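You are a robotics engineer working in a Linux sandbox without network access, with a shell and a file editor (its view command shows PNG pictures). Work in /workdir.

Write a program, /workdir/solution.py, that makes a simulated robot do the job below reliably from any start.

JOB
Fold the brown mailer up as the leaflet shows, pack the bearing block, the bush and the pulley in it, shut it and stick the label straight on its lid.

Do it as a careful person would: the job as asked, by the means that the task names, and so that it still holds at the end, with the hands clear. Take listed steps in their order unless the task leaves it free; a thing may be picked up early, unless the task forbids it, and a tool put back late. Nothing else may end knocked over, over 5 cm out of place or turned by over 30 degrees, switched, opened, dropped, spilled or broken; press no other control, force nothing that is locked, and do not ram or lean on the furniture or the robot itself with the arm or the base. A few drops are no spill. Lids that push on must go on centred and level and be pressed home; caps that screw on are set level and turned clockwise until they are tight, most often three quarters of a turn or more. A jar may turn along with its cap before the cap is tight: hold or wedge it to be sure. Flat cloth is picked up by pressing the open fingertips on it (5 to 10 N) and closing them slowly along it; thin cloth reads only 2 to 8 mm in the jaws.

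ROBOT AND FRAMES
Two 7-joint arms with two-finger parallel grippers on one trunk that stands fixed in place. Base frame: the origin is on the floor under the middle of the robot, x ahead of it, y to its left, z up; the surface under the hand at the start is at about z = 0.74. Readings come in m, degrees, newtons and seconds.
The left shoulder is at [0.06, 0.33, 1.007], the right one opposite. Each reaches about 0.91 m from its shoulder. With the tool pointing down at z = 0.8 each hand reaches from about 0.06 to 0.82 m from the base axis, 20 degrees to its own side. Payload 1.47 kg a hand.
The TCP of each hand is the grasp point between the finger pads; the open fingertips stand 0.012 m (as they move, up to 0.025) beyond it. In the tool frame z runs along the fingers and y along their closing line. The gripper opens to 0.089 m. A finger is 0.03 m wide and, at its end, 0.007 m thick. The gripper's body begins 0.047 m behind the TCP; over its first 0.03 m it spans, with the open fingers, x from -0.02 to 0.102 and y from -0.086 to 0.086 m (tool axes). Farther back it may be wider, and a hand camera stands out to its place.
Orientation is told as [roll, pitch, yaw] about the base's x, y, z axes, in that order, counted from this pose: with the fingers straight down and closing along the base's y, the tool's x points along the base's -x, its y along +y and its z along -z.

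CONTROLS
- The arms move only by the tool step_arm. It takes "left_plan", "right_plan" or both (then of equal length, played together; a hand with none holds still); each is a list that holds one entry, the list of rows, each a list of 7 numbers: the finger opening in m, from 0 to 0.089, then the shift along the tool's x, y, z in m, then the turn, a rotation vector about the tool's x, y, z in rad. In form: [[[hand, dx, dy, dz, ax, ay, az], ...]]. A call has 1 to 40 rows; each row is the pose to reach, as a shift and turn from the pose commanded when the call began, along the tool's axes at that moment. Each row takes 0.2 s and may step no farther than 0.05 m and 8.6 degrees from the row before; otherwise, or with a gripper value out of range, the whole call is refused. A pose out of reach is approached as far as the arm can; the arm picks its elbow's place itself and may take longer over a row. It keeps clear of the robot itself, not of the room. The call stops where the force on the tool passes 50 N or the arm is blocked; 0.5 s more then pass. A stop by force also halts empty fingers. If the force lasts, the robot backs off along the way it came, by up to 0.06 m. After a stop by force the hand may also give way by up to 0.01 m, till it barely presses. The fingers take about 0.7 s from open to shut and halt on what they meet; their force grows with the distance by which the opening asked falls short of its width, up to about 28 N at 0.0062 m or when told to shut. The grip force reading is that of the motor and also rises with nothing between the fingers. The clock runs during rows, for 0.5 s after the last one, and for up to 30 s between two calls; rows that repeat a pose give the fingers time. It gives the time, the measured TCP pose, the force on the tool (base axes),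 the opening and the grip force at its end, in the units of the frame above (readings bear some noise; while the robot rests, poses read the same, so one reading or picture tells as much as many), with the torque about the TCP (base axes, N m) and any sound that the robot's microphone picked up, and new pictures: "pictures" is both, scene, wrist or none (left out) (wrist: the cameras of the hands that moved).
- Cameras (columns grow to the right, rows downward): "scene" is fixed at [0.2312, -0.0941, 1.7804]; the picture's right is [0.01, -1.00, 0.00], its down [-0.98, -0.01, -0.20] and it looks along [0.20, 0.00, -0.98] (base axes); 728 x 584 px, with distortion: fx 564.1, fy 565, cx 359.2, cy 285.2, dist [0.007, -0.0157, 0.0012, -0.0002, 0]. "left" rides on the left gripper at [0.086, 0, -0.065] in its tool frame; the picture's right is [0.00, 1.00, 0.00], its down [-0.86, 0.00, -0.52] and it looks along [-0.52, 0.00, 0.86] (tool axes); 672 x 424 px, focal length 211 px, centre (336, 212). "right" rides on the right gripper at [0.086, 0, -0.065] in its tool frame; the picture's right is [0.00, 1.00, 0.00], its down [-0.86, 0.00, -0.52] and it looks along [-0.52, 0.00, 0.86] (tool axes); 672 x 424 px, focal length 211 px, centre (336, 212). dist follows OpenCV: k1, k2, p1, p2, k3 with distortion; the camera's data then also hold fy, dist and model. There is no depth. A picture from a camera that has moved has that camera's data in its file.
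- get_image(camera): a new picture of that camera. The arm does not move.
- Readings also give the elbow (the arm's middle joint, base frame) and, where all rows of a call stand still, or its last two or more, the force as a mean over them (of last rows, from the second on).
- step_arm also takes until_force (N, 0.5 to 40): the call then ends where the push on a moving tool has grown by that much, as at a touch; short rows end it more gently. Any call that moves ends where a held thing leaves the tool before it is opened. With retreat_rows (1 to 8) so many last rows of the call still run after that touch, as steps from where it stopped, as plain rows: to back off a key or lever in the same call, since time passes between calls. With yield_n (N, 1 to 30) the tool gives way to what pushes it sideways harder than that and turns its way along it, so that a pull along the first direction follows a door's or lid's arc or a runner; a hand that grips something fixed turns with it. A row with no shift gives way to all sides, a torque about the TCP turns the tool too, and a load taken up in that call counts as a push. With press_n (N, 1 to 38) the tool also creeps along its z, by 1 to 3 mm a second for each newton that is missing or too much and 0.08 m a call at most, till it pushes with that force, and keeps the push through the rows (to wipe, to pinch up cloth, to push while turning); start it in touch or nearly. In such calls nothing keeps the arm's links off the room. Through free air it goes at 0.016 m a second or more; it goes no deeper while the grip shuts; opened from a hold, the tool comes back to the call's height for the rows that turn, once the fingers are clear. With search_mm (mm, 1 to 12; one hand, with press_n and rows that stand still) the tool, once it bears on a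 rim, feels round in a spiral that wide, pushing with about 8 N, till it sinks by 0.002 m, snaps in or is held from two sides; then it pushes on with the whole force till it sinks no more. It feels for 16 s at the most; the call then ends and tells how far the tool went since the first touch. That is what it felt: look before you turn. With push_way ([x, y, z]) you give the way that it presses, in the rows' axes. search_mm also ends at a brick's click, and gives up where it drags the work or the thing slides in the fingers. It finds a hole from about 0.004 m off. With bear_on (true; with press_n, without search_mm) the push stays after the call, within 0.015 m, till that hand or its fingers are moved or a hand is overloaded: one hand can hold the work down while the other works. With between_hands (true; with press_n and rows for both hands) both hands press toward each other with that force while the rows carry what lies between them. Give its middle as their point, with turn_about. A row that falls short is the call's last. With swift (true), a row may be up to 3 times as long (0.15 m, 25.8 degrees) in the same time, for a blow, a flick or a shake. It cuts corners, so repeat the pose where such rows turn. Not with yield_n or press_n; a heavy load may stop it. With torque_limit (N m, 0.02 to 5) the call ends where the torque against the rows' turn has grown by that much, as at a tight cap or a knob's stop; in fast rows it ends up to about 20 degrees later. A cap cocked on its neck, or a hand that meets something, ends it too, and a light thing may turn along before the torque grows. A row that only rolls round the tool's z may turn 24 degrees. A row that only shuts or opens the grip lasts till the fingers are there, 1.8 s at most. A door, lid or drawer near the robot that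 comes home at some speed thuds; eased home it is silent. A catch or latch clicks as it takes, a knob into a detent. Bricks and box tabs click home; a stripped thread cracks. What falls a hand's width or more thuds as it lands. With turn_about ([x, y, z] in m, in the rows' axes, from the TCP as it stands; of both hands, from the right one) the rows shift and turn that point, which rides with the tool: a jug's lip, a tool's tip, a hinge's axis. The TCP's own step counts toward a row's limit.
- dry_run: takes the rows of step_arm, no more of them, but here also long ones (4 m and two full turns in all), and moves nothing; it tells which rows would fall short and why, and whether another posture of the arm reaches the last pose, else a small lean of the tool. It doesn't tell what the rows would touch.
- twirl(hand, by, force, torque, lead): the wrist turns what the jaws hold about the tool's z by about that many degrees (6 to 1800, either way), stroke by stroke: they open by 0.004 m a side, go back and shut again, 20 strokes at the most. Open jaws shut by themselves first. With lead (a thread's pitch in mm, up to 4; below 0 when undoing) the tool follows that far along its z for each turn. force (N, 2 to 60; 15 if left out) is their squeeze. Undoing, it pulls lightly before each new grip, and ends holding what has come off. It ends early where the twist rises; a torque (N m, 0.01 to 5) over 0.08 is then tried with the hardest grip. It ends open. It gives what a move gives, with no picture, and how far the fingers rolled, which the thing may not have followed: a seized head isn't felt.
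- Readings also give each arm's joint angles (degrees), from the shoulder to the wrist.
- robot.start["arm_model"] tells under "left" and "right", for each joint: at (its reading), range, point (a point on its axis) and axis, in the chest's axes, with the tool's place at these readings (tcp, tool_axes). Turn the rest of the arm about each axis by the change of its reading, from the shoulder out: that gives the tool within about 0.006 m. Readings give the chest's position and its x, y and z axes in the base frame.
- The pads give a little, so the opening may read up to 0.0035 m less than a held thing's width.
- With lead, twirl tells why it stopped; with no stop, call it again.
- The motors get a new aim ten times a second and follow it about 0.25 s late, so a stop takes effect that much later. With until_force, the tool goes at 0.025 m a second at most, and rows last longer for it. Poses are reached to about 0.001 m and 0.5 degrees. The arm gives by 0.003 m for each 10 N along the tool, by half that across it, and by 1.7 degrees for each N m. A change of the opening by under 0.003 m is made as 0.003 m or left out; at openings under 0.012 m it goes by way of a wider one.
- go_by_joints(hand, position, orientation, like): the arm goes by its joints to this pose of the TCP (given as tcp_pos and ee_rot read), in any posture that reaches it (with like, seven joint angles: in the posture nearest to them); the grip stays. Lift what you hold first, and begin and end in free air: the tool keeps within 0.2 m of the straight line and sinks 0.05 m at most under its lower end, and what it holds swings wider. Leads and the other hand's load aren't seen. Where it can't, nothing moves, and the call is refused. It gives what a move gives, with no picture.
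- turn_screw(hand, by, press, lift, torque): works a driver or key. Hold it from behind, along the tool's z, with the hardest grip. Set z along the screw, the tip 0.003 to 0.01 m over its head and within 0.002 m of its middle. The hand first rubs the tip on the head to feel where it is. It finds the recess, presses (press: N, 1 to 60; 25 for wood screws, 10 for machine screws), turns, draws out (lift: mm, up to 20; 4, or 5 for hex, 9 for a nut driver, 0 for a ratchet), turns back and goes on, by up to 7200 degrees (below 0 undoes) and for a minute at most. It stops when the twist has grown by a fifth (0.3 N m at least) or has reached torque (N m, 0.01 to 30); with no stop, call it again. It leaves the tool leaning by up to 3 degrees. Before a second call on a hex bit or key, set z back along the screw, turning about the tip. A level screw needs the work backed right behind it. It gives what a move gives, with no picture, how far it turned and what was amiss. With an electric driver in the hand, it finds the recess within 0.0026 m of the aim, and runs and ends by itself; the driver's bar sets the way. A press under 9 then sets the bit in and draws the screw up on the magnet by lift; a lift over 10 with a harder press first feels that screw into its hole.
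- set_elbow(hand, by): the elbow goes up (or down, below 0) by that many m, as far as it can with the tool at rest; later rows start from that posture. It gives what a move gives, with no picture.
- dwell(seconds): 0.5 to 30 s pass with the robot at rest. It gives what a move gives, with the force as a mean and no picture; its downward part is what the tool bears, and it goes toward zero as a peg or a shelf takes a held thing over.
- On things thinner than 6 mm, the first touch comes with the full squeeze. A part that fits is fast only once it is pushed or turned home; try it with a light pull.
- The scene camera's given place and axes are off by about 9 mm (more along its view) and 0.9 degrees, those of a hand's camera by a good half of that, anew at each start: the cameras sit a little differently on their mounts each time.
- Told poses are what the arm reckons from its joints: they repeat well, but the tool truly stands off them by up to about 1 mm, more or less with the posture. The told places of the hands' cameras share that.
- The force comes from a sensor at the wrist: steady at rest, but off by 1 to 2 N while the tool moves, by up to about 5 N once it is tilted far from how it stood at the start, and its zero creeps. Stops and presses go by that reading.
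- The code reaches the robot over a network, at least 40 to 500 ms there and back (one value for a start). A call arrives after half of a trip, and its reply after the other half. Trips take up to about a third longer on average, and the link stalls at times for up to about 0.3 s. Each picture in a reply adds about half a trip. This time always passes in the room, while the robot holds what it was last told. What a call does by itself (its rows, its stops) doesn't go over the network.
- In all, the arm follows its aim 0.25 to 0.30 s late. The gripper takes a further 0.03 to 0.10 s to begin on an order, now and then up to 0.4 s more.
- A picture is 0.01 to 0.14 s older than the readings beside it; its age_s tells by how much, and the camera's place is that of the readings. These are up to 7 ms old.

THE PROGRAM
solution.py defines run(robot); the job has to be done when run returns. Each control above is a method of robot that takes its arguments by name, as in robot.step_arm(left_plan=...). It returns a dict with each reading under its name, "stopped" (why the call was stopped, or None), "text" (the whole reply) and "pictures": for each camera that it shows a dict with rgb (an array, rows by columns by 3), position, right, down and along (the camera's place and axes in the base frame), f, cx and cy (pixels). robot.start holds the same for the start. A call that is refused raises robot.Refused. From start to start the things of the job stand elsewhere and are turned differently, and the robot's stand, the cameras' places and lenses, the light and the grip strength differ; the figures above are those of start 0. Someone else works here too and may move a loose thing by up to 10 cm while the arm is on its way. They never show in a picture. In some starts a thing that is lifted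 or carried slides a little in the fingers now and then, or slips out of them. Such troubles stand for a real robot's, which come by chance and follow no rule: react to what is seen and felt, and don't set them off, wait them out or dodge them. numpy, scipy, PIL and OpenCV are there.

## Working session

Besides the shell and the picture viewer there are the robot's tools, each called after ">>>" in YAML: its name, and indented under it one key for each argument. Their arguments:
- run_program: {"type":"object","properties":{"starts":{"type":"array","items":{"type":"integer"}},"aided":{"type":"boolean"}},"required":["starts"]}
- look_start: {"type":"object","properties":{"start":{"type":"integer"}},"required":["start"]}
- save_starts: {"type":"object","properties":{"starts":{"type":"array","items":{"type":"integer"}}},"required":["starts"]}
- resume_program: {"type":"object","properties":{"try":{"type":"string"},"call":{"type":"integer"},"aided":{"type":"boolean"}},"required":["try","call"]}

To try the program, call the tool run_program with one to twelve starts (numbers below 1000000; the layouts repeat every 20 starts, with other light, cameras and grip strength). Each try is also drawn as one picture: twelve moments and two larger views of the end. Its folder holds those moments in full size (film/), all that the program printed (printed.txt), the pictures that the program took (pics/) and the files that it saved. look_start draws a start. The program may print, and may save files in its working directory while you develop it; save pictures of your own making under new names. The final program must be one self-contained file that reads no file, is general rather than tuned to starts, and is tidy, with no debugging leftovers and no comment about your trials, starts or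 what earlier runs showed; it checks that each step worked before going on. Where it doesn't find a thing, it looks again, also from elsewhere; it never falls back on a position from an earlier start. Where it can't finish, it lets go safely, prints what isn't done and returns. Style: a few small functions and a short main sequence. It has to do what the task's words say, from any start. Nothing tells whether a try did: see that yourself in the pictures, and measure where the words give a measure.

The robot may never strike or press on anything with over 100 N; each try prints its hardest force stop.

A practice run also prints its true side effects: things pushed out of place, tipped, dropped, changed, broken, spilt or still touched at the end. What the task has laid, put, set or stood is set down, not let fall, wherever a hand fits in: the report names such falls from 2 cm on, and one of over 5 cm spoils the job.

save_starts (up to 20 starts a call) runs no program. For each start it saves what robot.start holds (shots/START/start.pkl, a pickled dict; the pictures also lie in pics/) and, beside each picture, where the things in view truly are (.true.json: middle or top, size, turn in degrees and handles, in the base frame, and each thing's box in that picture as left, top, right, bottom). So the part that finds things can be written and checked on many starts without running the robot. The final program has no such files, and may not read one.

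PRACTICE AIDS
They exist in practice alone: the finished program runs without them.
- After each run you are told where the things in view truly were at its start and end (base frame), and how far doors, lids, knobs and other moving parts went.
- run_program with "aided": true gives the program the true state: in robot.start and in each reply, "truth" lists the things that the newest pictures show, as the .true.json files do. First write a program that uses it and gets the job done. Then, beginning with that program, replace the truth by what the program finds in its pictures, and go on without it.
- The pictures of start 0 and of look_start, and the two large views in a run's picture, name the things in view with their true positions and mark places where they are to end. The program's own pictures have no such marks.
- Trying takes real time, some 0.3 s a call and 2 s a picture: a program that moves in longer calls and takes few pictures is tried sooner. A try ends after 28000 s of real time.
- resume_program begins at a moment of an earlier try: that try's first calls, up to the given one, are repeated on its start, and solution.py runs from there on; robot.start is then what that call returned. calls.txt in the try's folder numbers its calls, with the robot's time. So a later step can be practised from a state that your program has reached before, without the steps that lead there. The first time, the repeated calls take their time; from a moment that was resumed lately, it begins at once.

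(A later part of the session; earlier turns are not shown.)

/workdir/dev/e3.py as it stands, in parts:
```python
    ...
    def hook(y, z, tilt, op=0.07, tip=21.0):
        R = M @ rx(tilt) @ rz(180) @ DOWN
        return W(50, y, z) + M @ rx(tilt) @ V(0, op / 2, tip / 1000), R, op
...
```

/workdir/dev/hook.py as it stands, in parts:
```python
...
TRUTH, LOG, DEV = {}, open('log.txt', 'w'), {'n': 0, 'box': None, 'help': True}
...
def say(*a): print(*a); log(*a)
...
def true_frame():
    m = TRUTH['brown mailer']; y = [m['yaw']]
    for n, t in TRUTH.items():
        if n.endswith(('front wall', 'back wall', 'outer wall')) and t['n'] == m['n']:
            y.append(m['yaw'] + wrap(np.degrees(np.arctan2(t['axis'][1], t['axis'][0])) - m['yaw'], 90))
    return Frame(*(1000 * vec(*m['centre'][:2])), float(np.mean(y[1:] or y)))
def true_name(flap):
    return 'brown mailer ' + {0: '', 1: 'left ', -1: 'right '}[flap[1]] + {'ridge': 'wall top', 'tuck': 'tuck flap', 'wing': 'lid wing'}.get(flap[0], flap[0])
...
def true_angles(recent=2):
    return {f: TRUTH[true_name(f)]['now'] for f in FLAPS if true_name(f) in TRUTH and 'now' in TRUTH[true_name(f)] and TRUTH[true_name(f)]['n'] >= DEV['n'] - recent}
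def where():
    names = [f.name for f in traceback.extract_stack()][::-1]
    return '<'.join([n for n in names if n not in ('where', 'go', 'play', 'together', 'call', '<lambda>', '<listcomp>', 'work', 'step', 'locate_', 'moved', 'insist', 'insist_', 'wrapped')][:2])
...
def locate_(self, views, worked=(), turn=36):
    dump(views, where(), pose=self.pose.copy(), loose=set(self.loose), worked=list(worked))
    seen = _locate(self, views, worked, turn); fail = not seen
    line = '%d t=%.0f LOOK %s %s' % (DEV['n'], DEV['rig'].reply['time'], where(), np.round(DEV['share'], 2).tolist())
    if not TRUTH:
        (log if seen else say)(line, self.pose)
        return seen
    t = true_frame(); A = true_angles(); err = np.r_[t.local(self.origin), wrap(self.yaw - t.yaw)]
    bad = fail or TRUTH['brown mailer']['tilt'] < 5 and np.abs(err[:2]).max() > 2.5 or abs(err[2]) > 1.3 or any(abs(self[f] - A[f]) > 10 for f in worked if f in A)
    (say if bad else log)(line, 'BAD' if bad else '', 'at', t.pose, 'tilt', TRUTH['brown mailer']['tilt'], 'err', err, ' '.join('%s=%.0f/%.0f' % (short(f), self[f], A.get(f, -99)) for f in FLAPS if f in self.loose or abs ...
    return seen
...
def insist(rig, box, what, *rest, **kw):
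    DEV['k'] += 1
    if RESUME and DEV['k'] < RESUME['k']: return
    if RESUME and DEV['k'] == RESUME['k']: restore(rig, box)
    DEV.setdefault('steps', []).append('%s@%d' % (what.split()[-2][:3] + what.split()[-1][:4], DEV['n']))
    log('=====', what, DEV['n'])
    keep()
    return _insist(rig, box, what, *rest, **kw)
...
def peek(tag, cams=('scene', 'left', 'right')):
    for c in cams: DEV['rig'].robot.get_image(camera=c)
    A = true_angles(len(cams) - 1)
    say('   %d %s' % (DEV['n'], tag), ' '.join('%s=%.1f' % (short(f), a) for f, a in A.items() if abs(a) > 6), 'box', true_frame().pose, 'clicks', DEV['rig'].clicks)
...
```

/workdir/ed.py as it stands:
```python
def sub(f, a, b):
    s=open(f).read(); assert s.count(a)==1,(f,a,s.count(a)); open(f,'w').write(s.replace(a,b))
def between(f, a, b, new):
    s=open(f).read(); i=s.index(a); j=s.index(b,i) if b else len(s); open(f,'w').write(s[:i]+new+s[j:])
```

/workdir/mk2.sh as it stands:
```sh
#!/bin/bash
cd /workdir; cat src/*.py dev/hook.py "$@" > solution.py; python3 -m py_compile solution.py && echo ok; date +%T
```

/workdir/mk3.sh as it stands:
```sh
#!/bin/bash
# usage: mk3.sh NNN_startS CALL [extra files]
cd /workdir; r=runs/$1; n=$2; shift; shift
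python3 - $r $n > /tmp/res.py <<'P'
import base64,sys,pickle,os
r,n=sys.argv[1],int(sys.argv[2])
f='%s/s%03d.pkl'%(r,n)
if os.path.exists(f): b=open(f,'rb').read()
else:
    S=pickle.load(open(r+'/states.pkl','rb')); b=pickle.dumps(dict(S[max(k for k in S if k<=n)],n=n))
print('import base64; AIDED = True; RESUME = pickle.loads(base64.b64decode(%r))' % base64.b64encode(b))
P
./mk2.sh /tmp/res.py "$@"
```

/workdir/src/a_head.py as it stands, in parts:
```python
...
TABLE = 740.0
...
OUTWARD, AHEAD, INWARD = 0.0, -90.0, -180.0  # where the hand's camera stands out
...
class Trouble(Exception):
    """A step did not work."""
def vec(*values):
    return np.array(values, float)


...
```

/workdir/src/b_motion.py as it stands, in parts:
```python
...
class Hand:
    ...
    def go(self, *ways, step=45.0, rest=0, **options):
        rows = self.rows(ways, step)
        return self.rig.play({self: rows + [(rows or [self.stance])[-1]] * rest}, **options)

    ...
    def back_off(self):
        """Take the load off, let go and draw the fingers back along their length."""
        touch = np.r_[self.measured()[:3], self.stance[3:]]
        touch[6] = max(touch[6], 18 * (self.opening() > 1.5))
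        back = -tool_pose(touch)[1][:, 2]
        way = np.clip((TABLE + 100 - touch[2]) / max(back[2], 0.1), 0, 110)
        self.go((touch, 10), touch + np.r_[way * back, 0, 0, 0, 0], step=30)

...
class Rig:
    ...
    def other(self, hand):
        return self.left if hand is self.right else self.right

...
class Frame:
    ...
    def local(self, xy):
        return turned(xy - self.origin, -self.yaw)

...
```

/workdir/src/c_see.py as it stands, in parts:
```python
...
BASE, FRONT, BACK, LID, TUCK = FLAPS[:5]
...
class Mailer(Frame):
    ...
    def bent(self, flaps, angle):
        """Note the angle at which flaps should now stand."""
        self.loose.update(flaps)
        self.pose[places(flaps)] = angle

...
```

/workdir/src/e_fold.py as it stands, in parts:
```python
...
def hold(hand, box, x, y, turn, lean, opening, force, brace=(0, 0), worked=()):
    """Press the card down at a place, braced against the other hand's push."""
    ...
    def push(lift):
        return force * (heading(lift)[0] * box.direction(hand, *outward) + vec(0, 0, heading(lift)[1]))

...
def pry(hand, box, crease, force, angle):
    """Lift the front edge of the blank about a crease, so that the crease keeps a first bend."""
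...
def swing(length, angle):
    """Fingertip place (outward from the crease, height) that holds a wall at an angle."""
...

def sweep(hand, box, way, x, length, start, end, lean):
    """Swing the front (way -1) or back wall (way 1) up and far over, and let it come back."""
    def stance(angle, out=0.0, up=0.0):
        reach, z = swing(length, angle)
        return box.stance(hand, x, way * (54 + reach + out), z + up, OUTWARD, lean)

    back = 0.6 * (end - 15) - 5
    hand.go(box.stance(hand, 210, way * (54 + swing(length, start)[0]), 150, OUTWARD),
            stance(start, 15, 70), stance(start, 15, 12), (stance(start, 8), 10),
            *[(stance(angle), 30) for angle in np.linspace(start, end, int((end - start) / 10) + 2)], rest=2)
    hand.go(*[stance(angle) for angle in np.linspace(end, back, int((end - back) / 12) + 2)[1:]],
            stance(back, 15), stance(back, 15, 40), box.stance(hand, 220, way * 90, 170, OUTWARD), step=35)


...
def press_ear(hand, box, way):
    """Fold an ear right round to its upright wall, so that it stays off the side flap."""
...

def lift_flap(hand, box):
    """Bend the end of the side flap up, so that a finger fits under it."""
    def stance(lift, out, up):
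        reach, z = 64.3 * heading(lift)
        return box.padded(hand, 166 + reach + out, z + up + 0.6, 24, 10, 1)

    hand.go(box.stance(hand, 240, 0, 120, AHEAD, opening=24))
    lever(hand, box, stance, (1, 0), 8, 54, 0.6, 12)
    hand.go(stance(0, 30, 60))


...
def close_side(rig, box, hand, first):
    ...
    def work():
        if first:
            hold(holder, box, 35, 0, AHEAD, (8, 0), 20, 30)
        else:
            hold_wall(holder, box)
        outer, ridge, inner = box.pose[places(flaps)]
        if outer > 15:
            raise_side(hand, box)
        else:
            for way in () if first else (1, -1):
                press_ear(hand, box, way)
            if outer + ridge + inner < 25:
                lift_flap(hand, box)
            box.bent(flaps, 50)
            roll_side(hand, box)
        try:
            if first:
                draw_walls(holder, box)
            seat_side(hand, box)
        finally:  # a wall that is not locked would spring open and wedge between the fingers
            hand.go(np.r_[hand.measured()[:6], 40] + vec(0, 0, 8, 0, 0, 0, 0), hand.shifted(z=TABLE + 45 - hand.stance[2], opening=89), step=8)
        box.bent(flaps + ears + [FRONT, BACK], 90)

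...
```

View /workdir/pics/a.png

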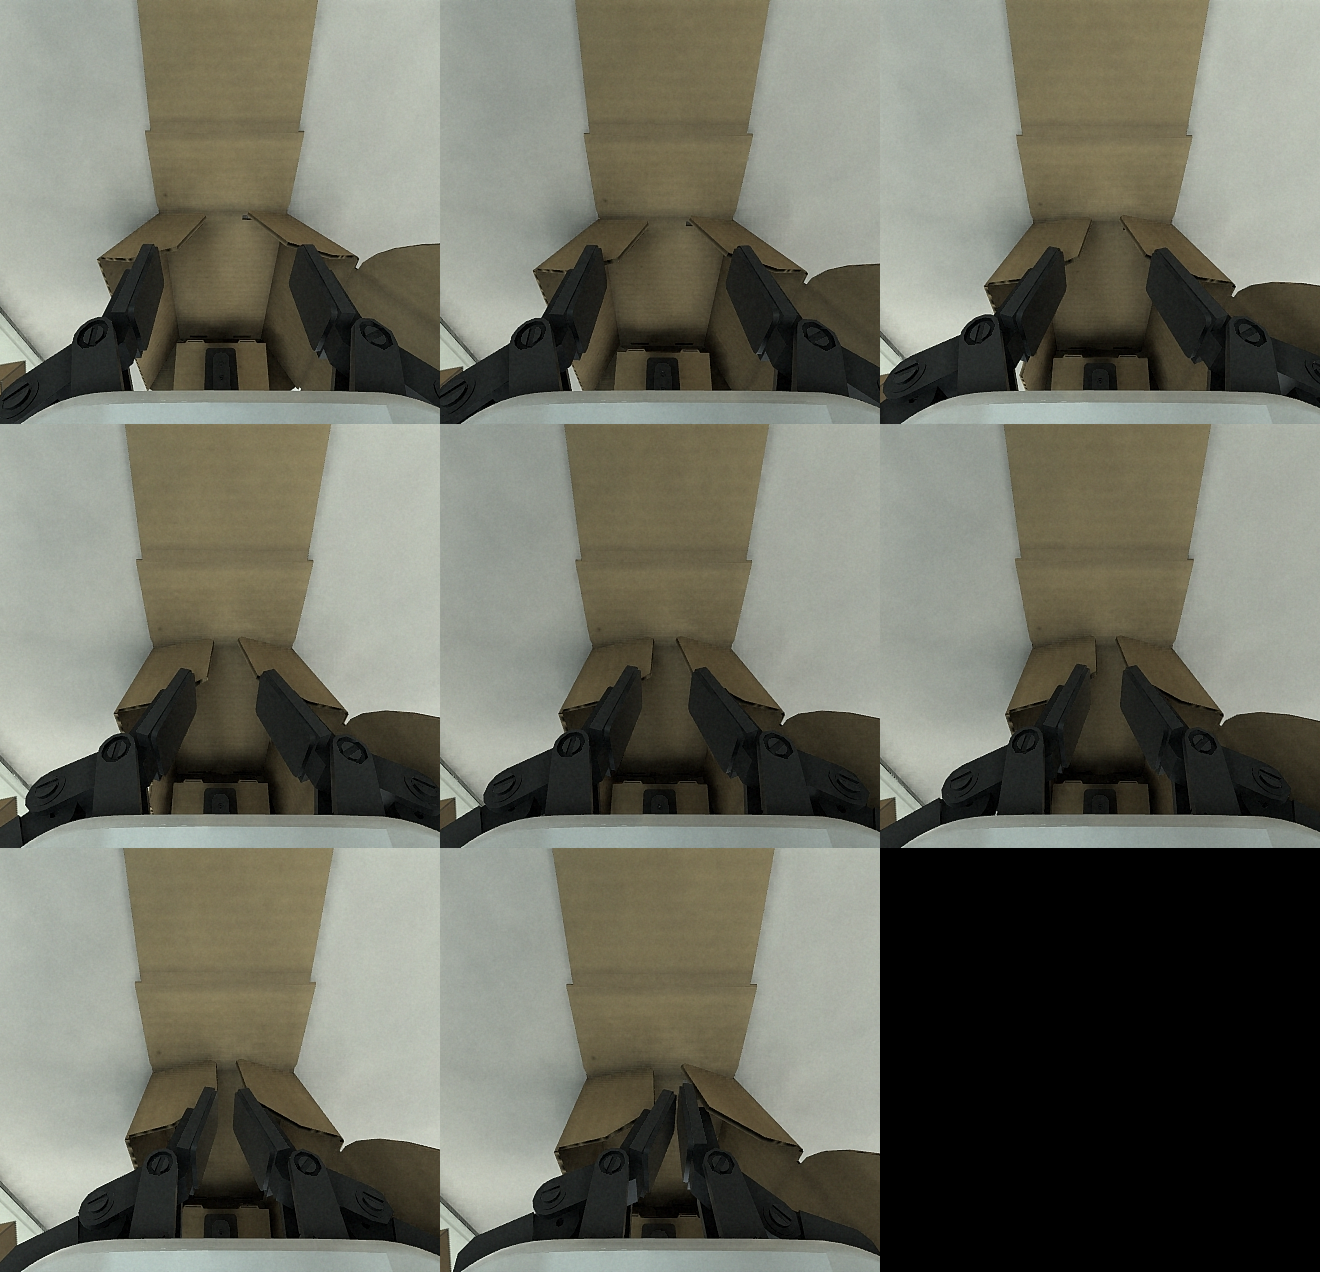

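```bash
cd /workdir && for s in 22 23 25 27 28 29; do echo == $s; grep -E "sweep<|LOOK inspect<stand_walls|LOOK inspect<fold_ears|LOOK .*stand_" runs/095_start$s/log.txt | cut -c1-200 | head -9; done; grep -n "limit" runs/095_start25/log.txt | cut -c1-260 | head
```

```text
== 22
91 t=172 LOOK confirm<stand_front [0.67]  at [473.   91.   92.3] tilt 0 err [-1.1 -0.  -0.1] fw=31/32 bw=23/24
92 t=179 sweep<stand_front l tip [ 72.  -25.6] 37.6 err [-0.  -3.1  4.3] F [ 0.2 -3.7] 5.2 op 0.0 q3 13 q7 95 
93 t=182 sweep<stand_front l tip [220.1 -89.8] 170.6 err [0.1 0.2 0.6] F [0.1 0.3] 0.1 op 0.0 q3 2 q7 94 
97 t=188 LOOK inspect<stand_walls [0.55, 0.46]  at [468.   90.   92.4] tilt 24 err [-1.1 -7.6 -0.3] fw=68/70 bw=29/-99
102 t=202 sweep<stand_back_wall l tip [110.4 -62.7] 77.6 err [ 0.4 -0.6  0.7] F [1.1 0.8] 2.1 op 0.0 q3 -113 q7 121 
103 t=205 sweep<stand_back_wall l tip [220.6  89.3] 169.8 err [ 0.6 -0.7 -0.2] F [0. 0.] 0.1 op 0.0 q3 -49 q7 126 
109 t=212 LOOK inspect<stand_walls [0.91, 0.89]  at [474.   90.   91.7] tilt 0 err [-0.8 -0.4  0.2] fw=70/-99 bw=66/-99
124 t=244 LOOK inspect<fold_ears [0.92, 0.87]  at [474.  89.  92.] tilt 0 err [-0.2  0.1 -0.1] fw=67/-99 bw=63/-99 feL=77/75 beL=78/75
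139 t=276 LOOK inspect<fold_ears [0.9, 0.91]  at [473.  90.  92.] tilt 0 err [-0.5  0.1 -0.5] fw=67/-99 bw=61/-99 feR=76/74 feL=76/75 beR=73/74 beL=76/75
== 23
102 t=237 LOOK confirm<stand_front [0.62]  at [469.   13.   90.6] tilt 0 err [-0.6 -0.5 -0. ] fw=31/31 bw=23/24
103 t=244 sweep<stand_front l tip [ 71.7 -25.4] 37.4 err [-0.3 -2.8  4.1] F [ 0.9 -2.9] 4.7 op 0.0 q3 20 q7 108 
104 t=249 sweep<stand_front l tip [220.3 -90. ] 170.0 err [ 0.3  0.  -0. ] F [0.3 0.5] 0.3 op 0.0 q3 12 q7 103 
108 t=254 LOOK inspect<stand_walls [0.6, 0.5]  at [464.   12.   90.6] tilt 25 err [-0.3 -7.1  0.1] fw=69/-99 bw=29/-99
113 t=271 sweep<stand_back_wall l tip [109.7 -62.6] 77.2 err [-0.3 -0.5  0.3] F [1.2 1.6] 1.4 op 0.0 q3 16 q7 106 
114 t=275 sweep<stand_back_wall l tip [219.8  89.1] 170.2 err [-0.2 -0.9  0.2] F [-0.1  0.2] 0.0 op 0.0 q3 15 q7 101 
119 t=282 LOOK inspect<stand_walls [0.83, 0.84]  at [470.  12.  90.] tilt 0 err [-0.4 -0.4  0.4] fw=71/-99 bw=68/-99
135 t=323 LOOK inspect<fold_ears [0.88, 0.85]  at [469.   11.   91.1] tilt 0 err [-0.2 -0.  -0.2] fw=66/-99 bw=63/-99 feL=78/76 beL=77/75
150 t=362 LOOK inspect<fold_ears [0.87, 0.87]  at [465.  13.  89.] tilt 0 err [-0.2 -0.6 -0.2] fw=67/-99 bw=68/-99 feR=75/77 feL=77/76 beR=68/70 beL=75/75
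== 25
90 t=201 LOOK inspect<stand_walls [0.71, 0.67]  at [474.   71.   90.6] tilt 0 err [-0.6 -0.2  0.2] bw=24/-99
103 t=229 LOOK confirm<stand_front [0.66]  at [474.   71.   91.1] tilt 0 err [-0.6 -0.4  0. ] fw=32/32 bw=24/24
104 t=236 sweep<stand_front l tip [ 72.2 -25.1] 36.8 err [ 0.2 -2.6  3.4] F [ 1.3 -3.4] 5.0 op 0.0 q3 -2 q7 93 
105 t=241 sweep<stand_front l tip [220.4 -89.7] 169.9 err [ 0.4  0.3 -0.1] F [0.  0.5] 0.3 op 0.0 q3 -12 q7 94 
109 t=246 LOOK inspect<stand_walls [0.56, 0.49]  at [468.   70.   91.3] tilt 25 err [-0.7 -8.  -0.1] fw=70/-99 bw=29/-99
114 t=263 sweep<stand_back_wall l tip [110.2 -61.5] 77.0 err [0.2 0.6 0.1] F [0.7 1.3] 1.8 op 0.0 q3 -9 q7 92 
115 t=267 sweep<stand_back_wall l tip [220.   90.2] 169.9 err [-0.   0.2 -0.1] F [-0.3  0. ] 0.2 op 0.0 q3 -10 q7 103 
120 t=274 LOOK inspect<stand_walls [0.88, 0.89]  at [476.   70.   90.6] tilt 0 err [-0.7  0.2  0.3] fw=71/-99 bw=68/-99
135 t=313 LOOK inspect<fold_ears [0.91, 0.88]  at [476.  70.  91.] tilt 0 err [-1.   0.2 -0. ] fw=67/-99 bw=62/-99 feL=78/77 beL=79/75
== 27
54 t=114 LOOK confirm<stand_front [0.75]  at [467.  120.   90.6] tilt 0 err [-0.3 -0.4  0.2] fw=31/31 bw=22/23
55 t=121 sweep<stand_front l tip [ 72.2 -25.6] 37.2 err [ 0.2 -3.   3.8] F [-0.2 -3.1] 4.8 op 0.0 q3 24 q7 93 
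56 t=125 sweep<stand_front l tip [220.8 -90.6] 169.9 err [ 0.8 -0.6 -0.1] F [0.5 0. ] 0.3 op 0.0 q3 17 q7 91 
60 t=129 LOOK inspect<stand_walls [0.5, 0.44]  at [462.  119.   90.6] tilt 24 err [ 0.7 -8.   0.2] fw=67/-99 bw=29/-99
65 t=144 sweep<stand_back_wall l tip [110.5 -62. ] 77.6 err [0.5 0.1 0.7] F [-0.2  1.5] 1.6 op 0.0 q3 -91 q7 141 
66 t=147 sweep<stand_back_wall l tip [220.7  90.3] 169.4 err [ 0.7  0.3 -0.6] F [-0.2  0.3] 0.1 op 0.0 q3 -59 q7 138 
72 t=154 LOOK inspect<stand_walls [0.85, 0.81]  at [468.  119.   90.6] tilt 0 err [ 0.3 -0.2 -0.1] fw=70/-99 bw=67/-99
87 t=186 LOOK inspect<fold_ears [0.88, 0.83]  at [468.  118.   90.6] tilt 0 err [ 0.6  0.3 -0. ] fw=66/-99 bw=62/-99 feL=74/75 beL=73/73
102 t=219 LOOK inspect<fold_ears [0.89, 0.89]  at [464. 120.  88.] tilt 0 err [0.2 0.2 0.3] fw=67/-99 bw=64/-99 feR=76/75 feL=73/75 beR=69/70 beL=72/73
== 28
102 t=220 LOOK confirm<stand_front [0.67]  at [471.  -12.   91.1] tilt 0 err [ 0.2 -0.5 -0.1] fw=32/32 bw=23/23
103 t=227 sweep<stand_front l tip [ 72.1 -24.6] 37.1 err [ 0.1 -2.   3.8] F [ 0.2 -3.3] 5.1 op 0.0 q3 24 q7 114 
104 t=231 sweep<stand_front l tip [220.  -89.3] 170.7 err [-0.   0.7  0.7] F [-0.2  0. ] -0.0 op 0.0 q3 15 q7 106 
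108 t=235 LOOK inspect<stand_walls [0.63, 0.43]  at [466.  -12.   91.3] tilt 24 err [-0.1 -8.1 -0.2] fw=68/-99 bw=29/-99
113 t=249 sweep<stand_back_wall l tip [110.3 -61.7] 77.0 err [0.3 0.3 0.1] F [0.4 1.6] 1.2 op 0.0 q3 21 q7 110 
114 t=253 sweep<stand_back_wall l tip [220.6  90.1] 170.4 err [0.6 0.1 0.4] F [ 0.4 -0. ] 0.2 op 0.0 q3 20 q7 104 
119 t=257 LOOK inspect<stand_walls [0.9, 0.87]  at [473.  -12.   91.1] tilt 0 err [ 0.1  0.1 -0.2] fw=71/-99 bw=66/-99
134 t=290 LOOK inspect<fold_ears [0.9, 0.83]  at [472. -13.  91.] tilt 0 err [ 0.7 -0.3 -0. ] fw=66/-99 bw=61/-99 feL=75/75 beL=76/74
149 t=324 LOOK inspect<fold_ears [0.88, 0.88]  at [471. -12.  91.] tilt 0 err [ 0.5 -0.5 -0.2] fw=67/-99 bw=62/-99 feR=77/76 feL=73/75 beR=77/74 beL=75/74
== 29
123 t=231 LOOK confirm<stand_front [0.55]  at [479.  172.   88.9] tilt 0 err [ 0.2 -0.3  0.1] fw=32/32 bw=22/23
124 t=238 sweep<stand_front l tip [ 72.2 -25.6] 37.8 err [ 0.2 -3.   4.5] F [-0.7 -3.4] 4.9 op 0.0 q3 -5 q7 77 
125 t=242 sweep<stand_front l tip [221.1 -89.5] 170.2 err [1.1 0.5 0.2] F [ 0.1 -0.3] 0.2 op 0.0 q3 -15 q7 80 
129 t=247 LOOK inspect<stand_walls [0.41, 0.61]  at [473.  171.   88.8] tilt 24 err [ 0.6 -8.7  0.2] fw=68/70 bw=28/-99
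134 t=260 sweep<stand_back_wall l tip [110.3 -63.2] 77.9 err [ 0.3 -1.1  1. ] F [0.8 1.4] 1.5 op 0.0 q3 -106 q7 116 
135 t=264 sweep<stand_back_wall l tip [219.8  89.9] 170.4 err [-0.2 -0.1  0.4] F [-0.1 -0.1] 0.5 op 0.0 q3 -58 q7 113 
141 t=272 LOOK inspect<stand_walls [0.79, 0.83]  at [480.  170.   88.9] tilt 0 err [ 0.5 -0.3 -0.3] fw=70/-99 bw=66/-99
156 t=304 LOOK inspect<fold_ears [0.76, 0.88]  at [479.  170.   88.9] tilt 0 err [ 0.  -0.9 -0.2] fw=66/-99 bw=62/-99 feL=77/75 beL=78/75
171 t=335 LOOK inspect<fold_ears [0.85, 0.93]  at [478.  169.   88.9] tilt 0 err [ 1.  -1.  -0.2] fw=65/-99 bw=63/-99 feR=76/76 feL=76/75 beR=75/-99 beL=76/75
90:85 t=195 bear<hold r tip [-7.5 31.9] 5.4 err [-0.  0.  0.] F [-1.3  7.6] 33.4 op 9.5 q3 19 q7 146 stopped in row 9 (right hand): the force on the tool passed its limit at 50 N (the readings are from after the stop); the commanded pose is now the measured on
178:176 t=438 seat_side<close_side l tip [87.2 18. ] 21.7 err [0. 0. 0.] F [-0.4 -0.2] 2.1 op 40.5 q3 -4 q7 10 stopped in row 5 (left hand): the force on the tool passed its limit at 50 N (the readings are from after the stop); the commanded pose is now the me
```

```bash
cd /workdir && cp -r src old/src3 && for s in 22 23 25 27 28 29; do grep steps runs/095_start$s/printed.txt | cut -c1-300; done; sed -n '/===== stand the front/,+22p' runs/095_start27/log.txt | cut -c1-190; sed -n '86,92p' runs/095_start25/log.txt | cut -c1-190
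```

```text
steps intplac@28 frowall@65 bacwall@97 earin@109 earin@124 sidwall@139 sidwall@243 beabloc@277 thebush@297 thepull@318 thetuck@347 thewing@357 thewing@367 thelid@377 end@445
steps intplac@45 frowall@74 bacwall@108 earin@119 earin@135 sidwall@150 end@392
steps intplac@39 frowall@69 bacwall@109 earin@120 earin@135 sidwall@150 end@367
steps intplac@6 frowall@26 bacwall@60 earin@72 earin@87 sidwall@102 end@342
steps intplac@28 frowall@75 bacwall@108 earin@119 earin@134 sidwall@149 sidwall@206 beabloc@239 thebush@259 thepull@279 thetuck@308 thewing@318 thewing@328 thelid@339 end@407
steps intplac@47 frowall@94 bacwall@129 earin@141 earin@156 sidwall@171 sidwall@222 beabloc@255 thebush@276 thepull@297 thetuck@326 thewing@336 thewing@346 thelid@366 end@392
===== stand the front wall 26
27 t=69 hold<stand_front r tip [-14.5  90.3] 17.8 err [0.5 0.3 0.1] F [-0.2 -0.2] -0.8 op 15.5 q3 11 q7 153 
28 t=70 hold<stand_front r tip [-14.8  90.1] 6.5 err [0.2 0.1 0.3] F [0.4 0.3] 1.0 op 15.5 q3 10 q7 154 
29 t=73 bear<hold r tip [-15.2  94.1] 3.9 err [-10.4  -0.3  19.4] F [-3.   5.2] 25.8 op 18.0 q3 10 q7 154 
30 t=74 bear<hold r tip [-15.2  94.3] 3.6 err [-9.4 -3.1 21.8] F [1.1 5. ] 31.4 op 18.7 q3 9 q7 155 
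31 t=74 LOOK confirm<hold [0.85]  at [467. 120.  90.] tilt 0 err [ 0.6 -0.3  0.1] 
32 t=77 pry<stand_front l tip [ 121.3 -130.5] 130.4 err [ 1.3 -0.5  0.4] F [-0.2  0.5] -0.1 op 0.0 q3 18 q7 104 
33 t=80 lever<pry l tip [  32.  -131.1] 9.4 err [ 0.  -0.1  0.1] F [-0.1  0.3] -0.4 op 0.0 q3 18 q7 118 
34 t=81 lever<pry l tip [  31.8 -124.9] -0.2 err [-0.2 -0.9  0.5] F [-0.2 -0.5] 1.9 op 0.0 q3 17 q7 118 
35 t=83 bear<lever l tip [  32.1 -122.8] -0.4 err [ 0.7 -4.1  3.1] F [ 0.  -5.3] 2.9 op 0.0 q3 17 q7 119 
36 t=84 bear<lever l tip [  32.1 -122.7] -0.4 err [ 1.  -5.4  3.3] F [ 0.3 -7.1] 3.4 op 0.0 q3 17 q7 119 
37 t=85 bear<lever l tip [  32.2 -122.3] -0.1 err [ 1.1 -5.   2.8] F [-0.1 -8.1] 1.5 op 0.0 q3 17 q7 119 
38 t=87 lever<pry l tip [32.7 -2.8] 158.5 err [ 0.3 -2.8  2.4] F [ 0.6 -2.6] 4.6 op 0.0 q3 25 q7 113 
39 t=88 lever<pry l tip [ 32.3 -24. ] 171.8 err [ 0.3 -0.1 -0.1] F [ 0.1 -0. ] 0.4 op 0.0 q3 25 q7 113 
40 t=91 pry<stand_front l tip [199.9 -20.6] 170.0 err [-0.1 -0.1  0. ] F [0.2 0.5] -0.0 op 88.6 q3 14 q7 90 
41 t=93 back_off<stand_front r tip [ -0.5 104.8] 99.6 err [ 1.   0.8 -0.4] F [0.4 0.2] 0.2 op 18.0 q3 12 q7 151 
42 t=95 hold<stand_front r tip [-7.5 30.3] 16.9 err [ 0.5  0.3 -0.2] F [-0.1 -0.1] -0.2 op 10.1 q3 11 q7 146 
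43 t=96 hold<stand_front r tip [-7.3 29.9] 6.1 err [ 0.7 -0.1  0.5] F [0.  0.1] 0.8 op 10.1 q3 10 q7 146 
44 t=98 bear<hold r tip [-7.5 32.4] 4.2 err [-11.9  -0.9  24.3] F [-1.5  6.6] 32.4 op 12.2 q3 10 q7 145 
45 t=98 LOOK confirm<hold [0.75]  at [468. 120.  90.] tilt 0 err [-0.2 -0.3  0.1] bw=22/23
46 t=101 pry<stand_front l tip [ 121.1 -130.4] 130.3 err [ 1.1 -0.4  0.3] F [-0.2  0.6] 0.3 op 0.0 q3 20 q7 105 
47 t=104 lever<pry l tip [  31.9 -131.4] 9.5 err [-0.1 -0.4  0.2] F [-0.3  0.1] 0.1 op 0.0 q3 17 q7 117 
48 t=106 lever<pry l tip [  31.8 -125.2] -0.3 err [-0.2 -1.2  0.4] F [ 0.8 -0.6] 1.8 op 0.0 q3 17 q7 118 
81 t=185 pry<stand_front l tip [199.5 -22.5] 170.2 err [-0.2  0.5  0.2] F [0.1 0.9] 0.1 op 88.7 q3 -10 q7 98 
82 t=188 back_off<stand_front r tip [ -1.9 105.2] 99.4 err [ 0.1  1.  -0.6] F [-0.1  0.4] 0.3 op 16.5 q3 26 q7 146 
83 t=190 hold<stand_front r tip [-8.2 29.9] 16.8 err [-0.2 -0.1 -0.3] F [-0.1  0.4] 0.0 op 10.0 q3 20 q7 145 
84 t=191 hold<stand_front r tip [-8.6 29.9] 6.0 err [-0.6 -0.1  0.4] F [-0.1 -0.1] 1.1 op 10.0 q3 20 q7 146 
85 t=195 bear<hold r tip [-7.5 31.9] 5.4 err [-0.  0.  0.] F [-1.3  7.6] 33.4 op 9.5 q3 19 q7 146 stopped in row 9 (right hand): the force on the tool passed its limit at 50 N (the readings 
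86 t=197 back_off<stand_back r tip [ 6.7 42.9] 98.3 err [-0.1  1.3 -1.7] F [-0.1 -0.4] 0.3 op 17.5 q3 24 q7 140 
87 t=200 stand_back<inspect l tip [199.7 -23.1] 170.0 err [ 0.  -0.1  0. ] F [0.1 0.6] 0.4 op 88.7 q3 -10 q7 98 
```

```bash
cd /workdir && python3 - <<'E'
from ed import *
f='src/e_fold.py'
between(f,'def sweep(hand','def lift_flap','''def flatten(hand, box, way, start, touch):
    """Swing the front (way -1) or back wall (way 1) over till it lies flat, so that it springs back to upright.

    touch(angle) tells at which x and how far from the crease the fingertips push.
    """
    def stance(angle, out=0.0, up=0.0):
        x, length = touch(angle)
        reach, z = swing(length, angle)
        return box.stance(hand, x, way * (54 + reach + out), z + up, OUTWARD, (12, 0))

    def arc(first, last):
        return [stance(angle) for angle in np.linspace(first, last, int(abs(last - first) / 9) + 2)]

    hand.go(box.stance(hand, 210, way * (54 + swing(touch(start)[1], start)[0]), 150, OUTWARD),
            stance(start, 15, 70), stance(start, 15, 12), (stance(start, 8), 10), *arc(start, 186), step=30, rest=3)
    hand.go(*arc(180, 82), stance(82, 15), stance(82, 15, 40), box.stance(hand, 220, way * 90, 170, OUTWARD), step=35)


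def fold_ear(hand, box, way):
    """Swing the ear of the front (way -1) or back wall (way 1) right round to that wall, on the hand's own side."""
    def stance(x, y, z=9):
        return box.stance(hand, x, way * y, z, AHEAD, (50, 0))

    hand.go(stance(190, 82, 90), stance(160, 82, 20), (stance(134, 82), 20),
            *[(stance(x, y), 15) for x, y in ((132, 62), (125, 46), (113, 33), (98, 23), (80, 20), (66, 25), (62, 34))], rest=2)
    hand.go(stance(66, 24), stance(90, 20), stance(120, 20, 30), stance(170, 20, 90), step=25)


def stand_walls(rig, box):
    worker, holder = rig.left, rig.right

    def start_creases():
        if box[BACK] < 8:
            hold(holder, box, -15, 90, OUTWARD, (8, 6), 16, 30, (0, 3))
            pry(worker, box, 54, 8, 72)
            box.bent([BACK], 20)
            holder.back_off()
        hold(holder, box, -8, 30, OUTWARD, (8, 5), 10, 31, (0, 7), [BACK])
        if box[BACK] < 8:
            raise Trouble('the back wall kept no bend')
        if box[FRONT] < 15:
            pry(worker, box, -54, 15, 68)
            box.bent([FRONT], 30)

    def stand(flap, way, touch):
        def work():
            hold(holder, box, 187, 0, OUTWARD, (8, 0), 66, 28, worked=[flap])
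            flatten(worker, box, way, max(box[flap] - 10, 14), touch)
            box.bent([flap], 88)

        insist(rig, box, f'stand the {flap[0]}', work, [flap], lambda: box[flap] >= 80)

    insist(rig, box, 'start the creases', start_creases, [BACK, FRONT], lambda: box[BACK] >= 12 and box[FRONT] >= 15)
    stand(BACK, 1, lambda angle: [np.interp(angle, (125, 155), ends) for ends in ((110, 55), (158, 63))])
    stand(FRONT, -1, lambda angle: (-60, 63))


def fold_ears(rig, box, hand):
    ears = {1: ('back ear', hand.side), -1: ('front ear', hand.side)}

    def work():
        hold(rig.other(hand), box, 35, -6, AHEAD, (8, 0), 20, 30)
        for way, ear in ears.items():
            fold_ear(hand, box, way)
            box.bent([ear], 88)

    insist(rig, box, 'fold the ears in', work, ears.values(), lambda: min(box[ear] for ear in ears.values()) >= 60)


# ---------------------------------------------------------------- rolling the side walls in

''')
sub(f,'''            for way in () if first else (1, -1):
                press_ear(hand, box, way)
''','')
# wall angles from the ears' true middles
sub('dev/hook.py',"def where():",'''def wall_angles():
    out = {}
    for wall, ear, way in ((FRONT, 'front ear', -1), (BACK, 'back ear', 1)):
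        for side in (1, -1):
            t = TRUTH.get(true_name((ear, side)))
            if t and t['n'] >= DEV['n'] - 2:
                c = 1000 * vec(*t['centre']); y = way * true_frame().local(c[:2])[1] - 54; z = c[2] - TABLE - 1.5
                out[wall] = np.degrees(np.arctan2(z, y) - np.arctan2(24 * np.sin(np.radians(t['now'])), 31))
    return out
def where():''')
sub('dev/hook.py',"A = true_angles(len(cams) - 1)","A = {**wall_angles(), **true_angles(len(cams) - 1)}")
sub('dev/hook.py',"A = true_angles();","A = {**wall_angles(), **true_angles()};")
E
cat > dev/x9.py <<'E'
def experiment(rig, box, parts, label, edge):
    global RESUME
    RESUME = None
    try:
        stand_walls(rig, box)
        peek('walls')
        for hand in rig.hands:
            fold_ears(rig, box, hand)
            peek('ears')
    except Trouble as t: say(t)
E
./mk3.sh 095_start27 26 dev/x9.py
```

```text
ok
14:40:12
```

>>> resume_program:
  try: "095_start27"
  call: 26
  aided: true

```text
start 27: the program ran to its end; ended at 297 s after 122 calls; force stops 2, the hardest at 62 N; side effects: none; picture: runs/097_start27/film.png
truly, at the start (base frame, m): brown mailer middle [0.413, 0.144, 0.741], turned -58.0 degrees; bearing block middle [0.47, 0.55, 0.748], turned -89.0 degrees; brown mailer inside top [0.416, 0.146, 0.743], turned -58.0 degrees; bush middle [0.34, 0.58, 0.748], turned -97.0 degrees; pulley middle [0.451, 0.467, 0.748], turned 1.0 degrees; label middle [0.407, -0.296, 0.815], turned -68.0 degrees; brown mailer right outer wall middle [0.482, 0.033, 0.741], turned to -0.0 degrees (shut 90.0, open 0.0); brown mailer right wall top middle [0.5, 0.004, 0.741], turned to 0.0 degrees (shut 90.0, open 0.0); brown mailer right front ear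 middle [0.404, -0.002, 0.741], turned to -0.0 degrees (shut 90.0, open 0.0); brown mailer right inner wall middle [0.518, -0.025, 0.741], turned to 0.0 degrees (shut 90.0, open 0.0); brown mailer right back ear middle [0.547, 0.087, 0.741], turned to 0.0 degrees (shut 90.0, open 0.0); brown mailer front wall middle [0.34, 0.098, 0.741], turned to 0.0 degrees (shut 90.0, open 0.0); brown mailer back wall middle [0.485, 0.189, 0.741], turned to -0.0 degrees (shut 90.0, open 0.0); brown mailer right lid wing middle [0.615, 0.14, 0.741], turned to 0.0 degrees (shut 90.0, open 0.0); brown mailer left inner wall middle [0.307, 0.313, 0.741], turned to 0.0 degrees (shut 90.0, open 0.0); brown mailer lid middle [0.557, 0.233, 0.741], turned to -0.0 degrees (shut 90.0, open 0.0)
truly, at the end (base frame, m): brown mailer middle [0.548, 0.122, 0.741], turned 58.0 degrees; bearing block middle [0.47, 0.55, 0.748], turned -89.0 degrees; brown mailer inside top [0.544, 0.124, 0.743], turned 58.0 degrees; bush middle [0.34, 0.58, 0.748], turned -97.0 degrees; pulley middle [0.451, 0.467, 0.748], turned 1.0 degrees; label middle [0.407, -0.296, 0.815], turned -68.0 degrees; brown mailer right lid wing middle [0.531, 0.263, 0.851], turned to 1.2 degrees (shut 90.0, open 0.0); brown mailer right back ear middle [0.565, 0.225, 0.778], turned to 87.1 degrees (shut 90.0, open 0.0); brown mailer tuck flap middle [0.451, 0.183, 0.927], turned to -0.0 degrees (shut 90.0, open 0.0); brown mailer left front ear middle [0.529, 0.02, 0.777], turned to 87.6 degrees (shut 90.0, open 0.0); brown mailer lid middle [0.471, 0.17, 0.851], turned to 0.8 degrees (shut 90.0, open 0.0); brown mailer right wall top middle [0.636, 0.261, 0.742], turned to -0.0 degrees (shut 90.0, open 0.0); brown mailer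 right inner wall middle [0.655, 0.29, 0.742], turned to -0.1 degrees (shut 90.0, open 0.0); brown mailer right outer wall middle [0.618, 0.231, 0.742], turned to 0.1 degrees (shut 90.0, open 0.0); brown mailer right front ear middle [0.632, 0.182, 0.777], turned to 86.6 degrees (shut 90.0, open 0.0); brown mailer left wall top middle [0.459, -0.017, 0.742], turned to -0.5 degrees (shut 90.0, open 0.0)
truly, parts that move: brown mailer right outer wall turns from 90 (shut) to 0 (open) degrees: -0 at the start, -0 to 2.9 on the way, 0.1 at the end; brown mailer right wall top turns from 90 (shut) to 0 (open) degrees: 0 at the start, 0 to 0.2 on the way, -0 at the end; brown mailer right front ear turns from 90 (shut) to 0 (open) degrees: -0 at the start, -21.5 to 167.2 on the way, 86.6 at the end; brown mailer right inner wall turns from 90 (shut) to 0 (open) degrees: 0 at the start, -0.1 to 0 on the way, -0.1 at the end; brown mailer right back ear turns from 90 (shut) to 0 (open) degrees: 0 at the start, -19.4 to 167.7 on the way, 87.1 at the end; brown mailer front wall turns from 90 (shut) to 0 (open) degrees: 0 at the start, 0 to 147.2 on the way, 75.4 at the end; brown mailer back wall turns from 90 (shut) to 0 (open) degrees: -0 at the start, -0 to 144.8 on the way, 71.2 at the end; brown mailer right lid wing turns from 90 (shut) to 0 (open) degrees: 0 at the start, 0 to 1.3 on the way, 1.2 at the end
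58 t=118 LOOK inspect<stand_walls [0.57, 0.61] BAD at [462.  120.   90.6] tilt 24 err [-0.  -4.4  0.4] fw=25/80 bw=28/1
stand the back wall: the arm was stopped: stopped in row 4 (left hand): the force on the tool passed its limit at 62 N (the readings are from after the stop); the commanded pose is now the measured one
stand the back wall: the arm was stopped: stopped in row 30 (left hand): the force on the tool passed its limit at 60 N (the readings are from after the stop); the commanded pose is now the measured one
   112 walls fw=84.4 bw=77.9 feR=-8.9 box [547.  119.   58.1] clicks 0
117 t=234 LOOK confirm<hold [0.67] BAD at [547.  119.   58.1] tilt 0 err [ 3.   0.4 -0.2] fw=84/84 bw=78/78 feR=0/-9 beR=0/-6
   130 ears fw=77.0 bw=72.0 feR=-8.8 feL=86.7 beL=87.2 box [547.  119.   58.1] clicks 0
   148 ears fw=76.3 bw=71.3 feR=87.6 feL=86.6 beL=87.1 box [548.  122.   57.3] clicks 0
steps thecrea@26 bacwall@58 frowall@84 earin@112 earin@130 end@148
label [-427.9 -107.4] yaw 55 [0.815, 0.816]
```

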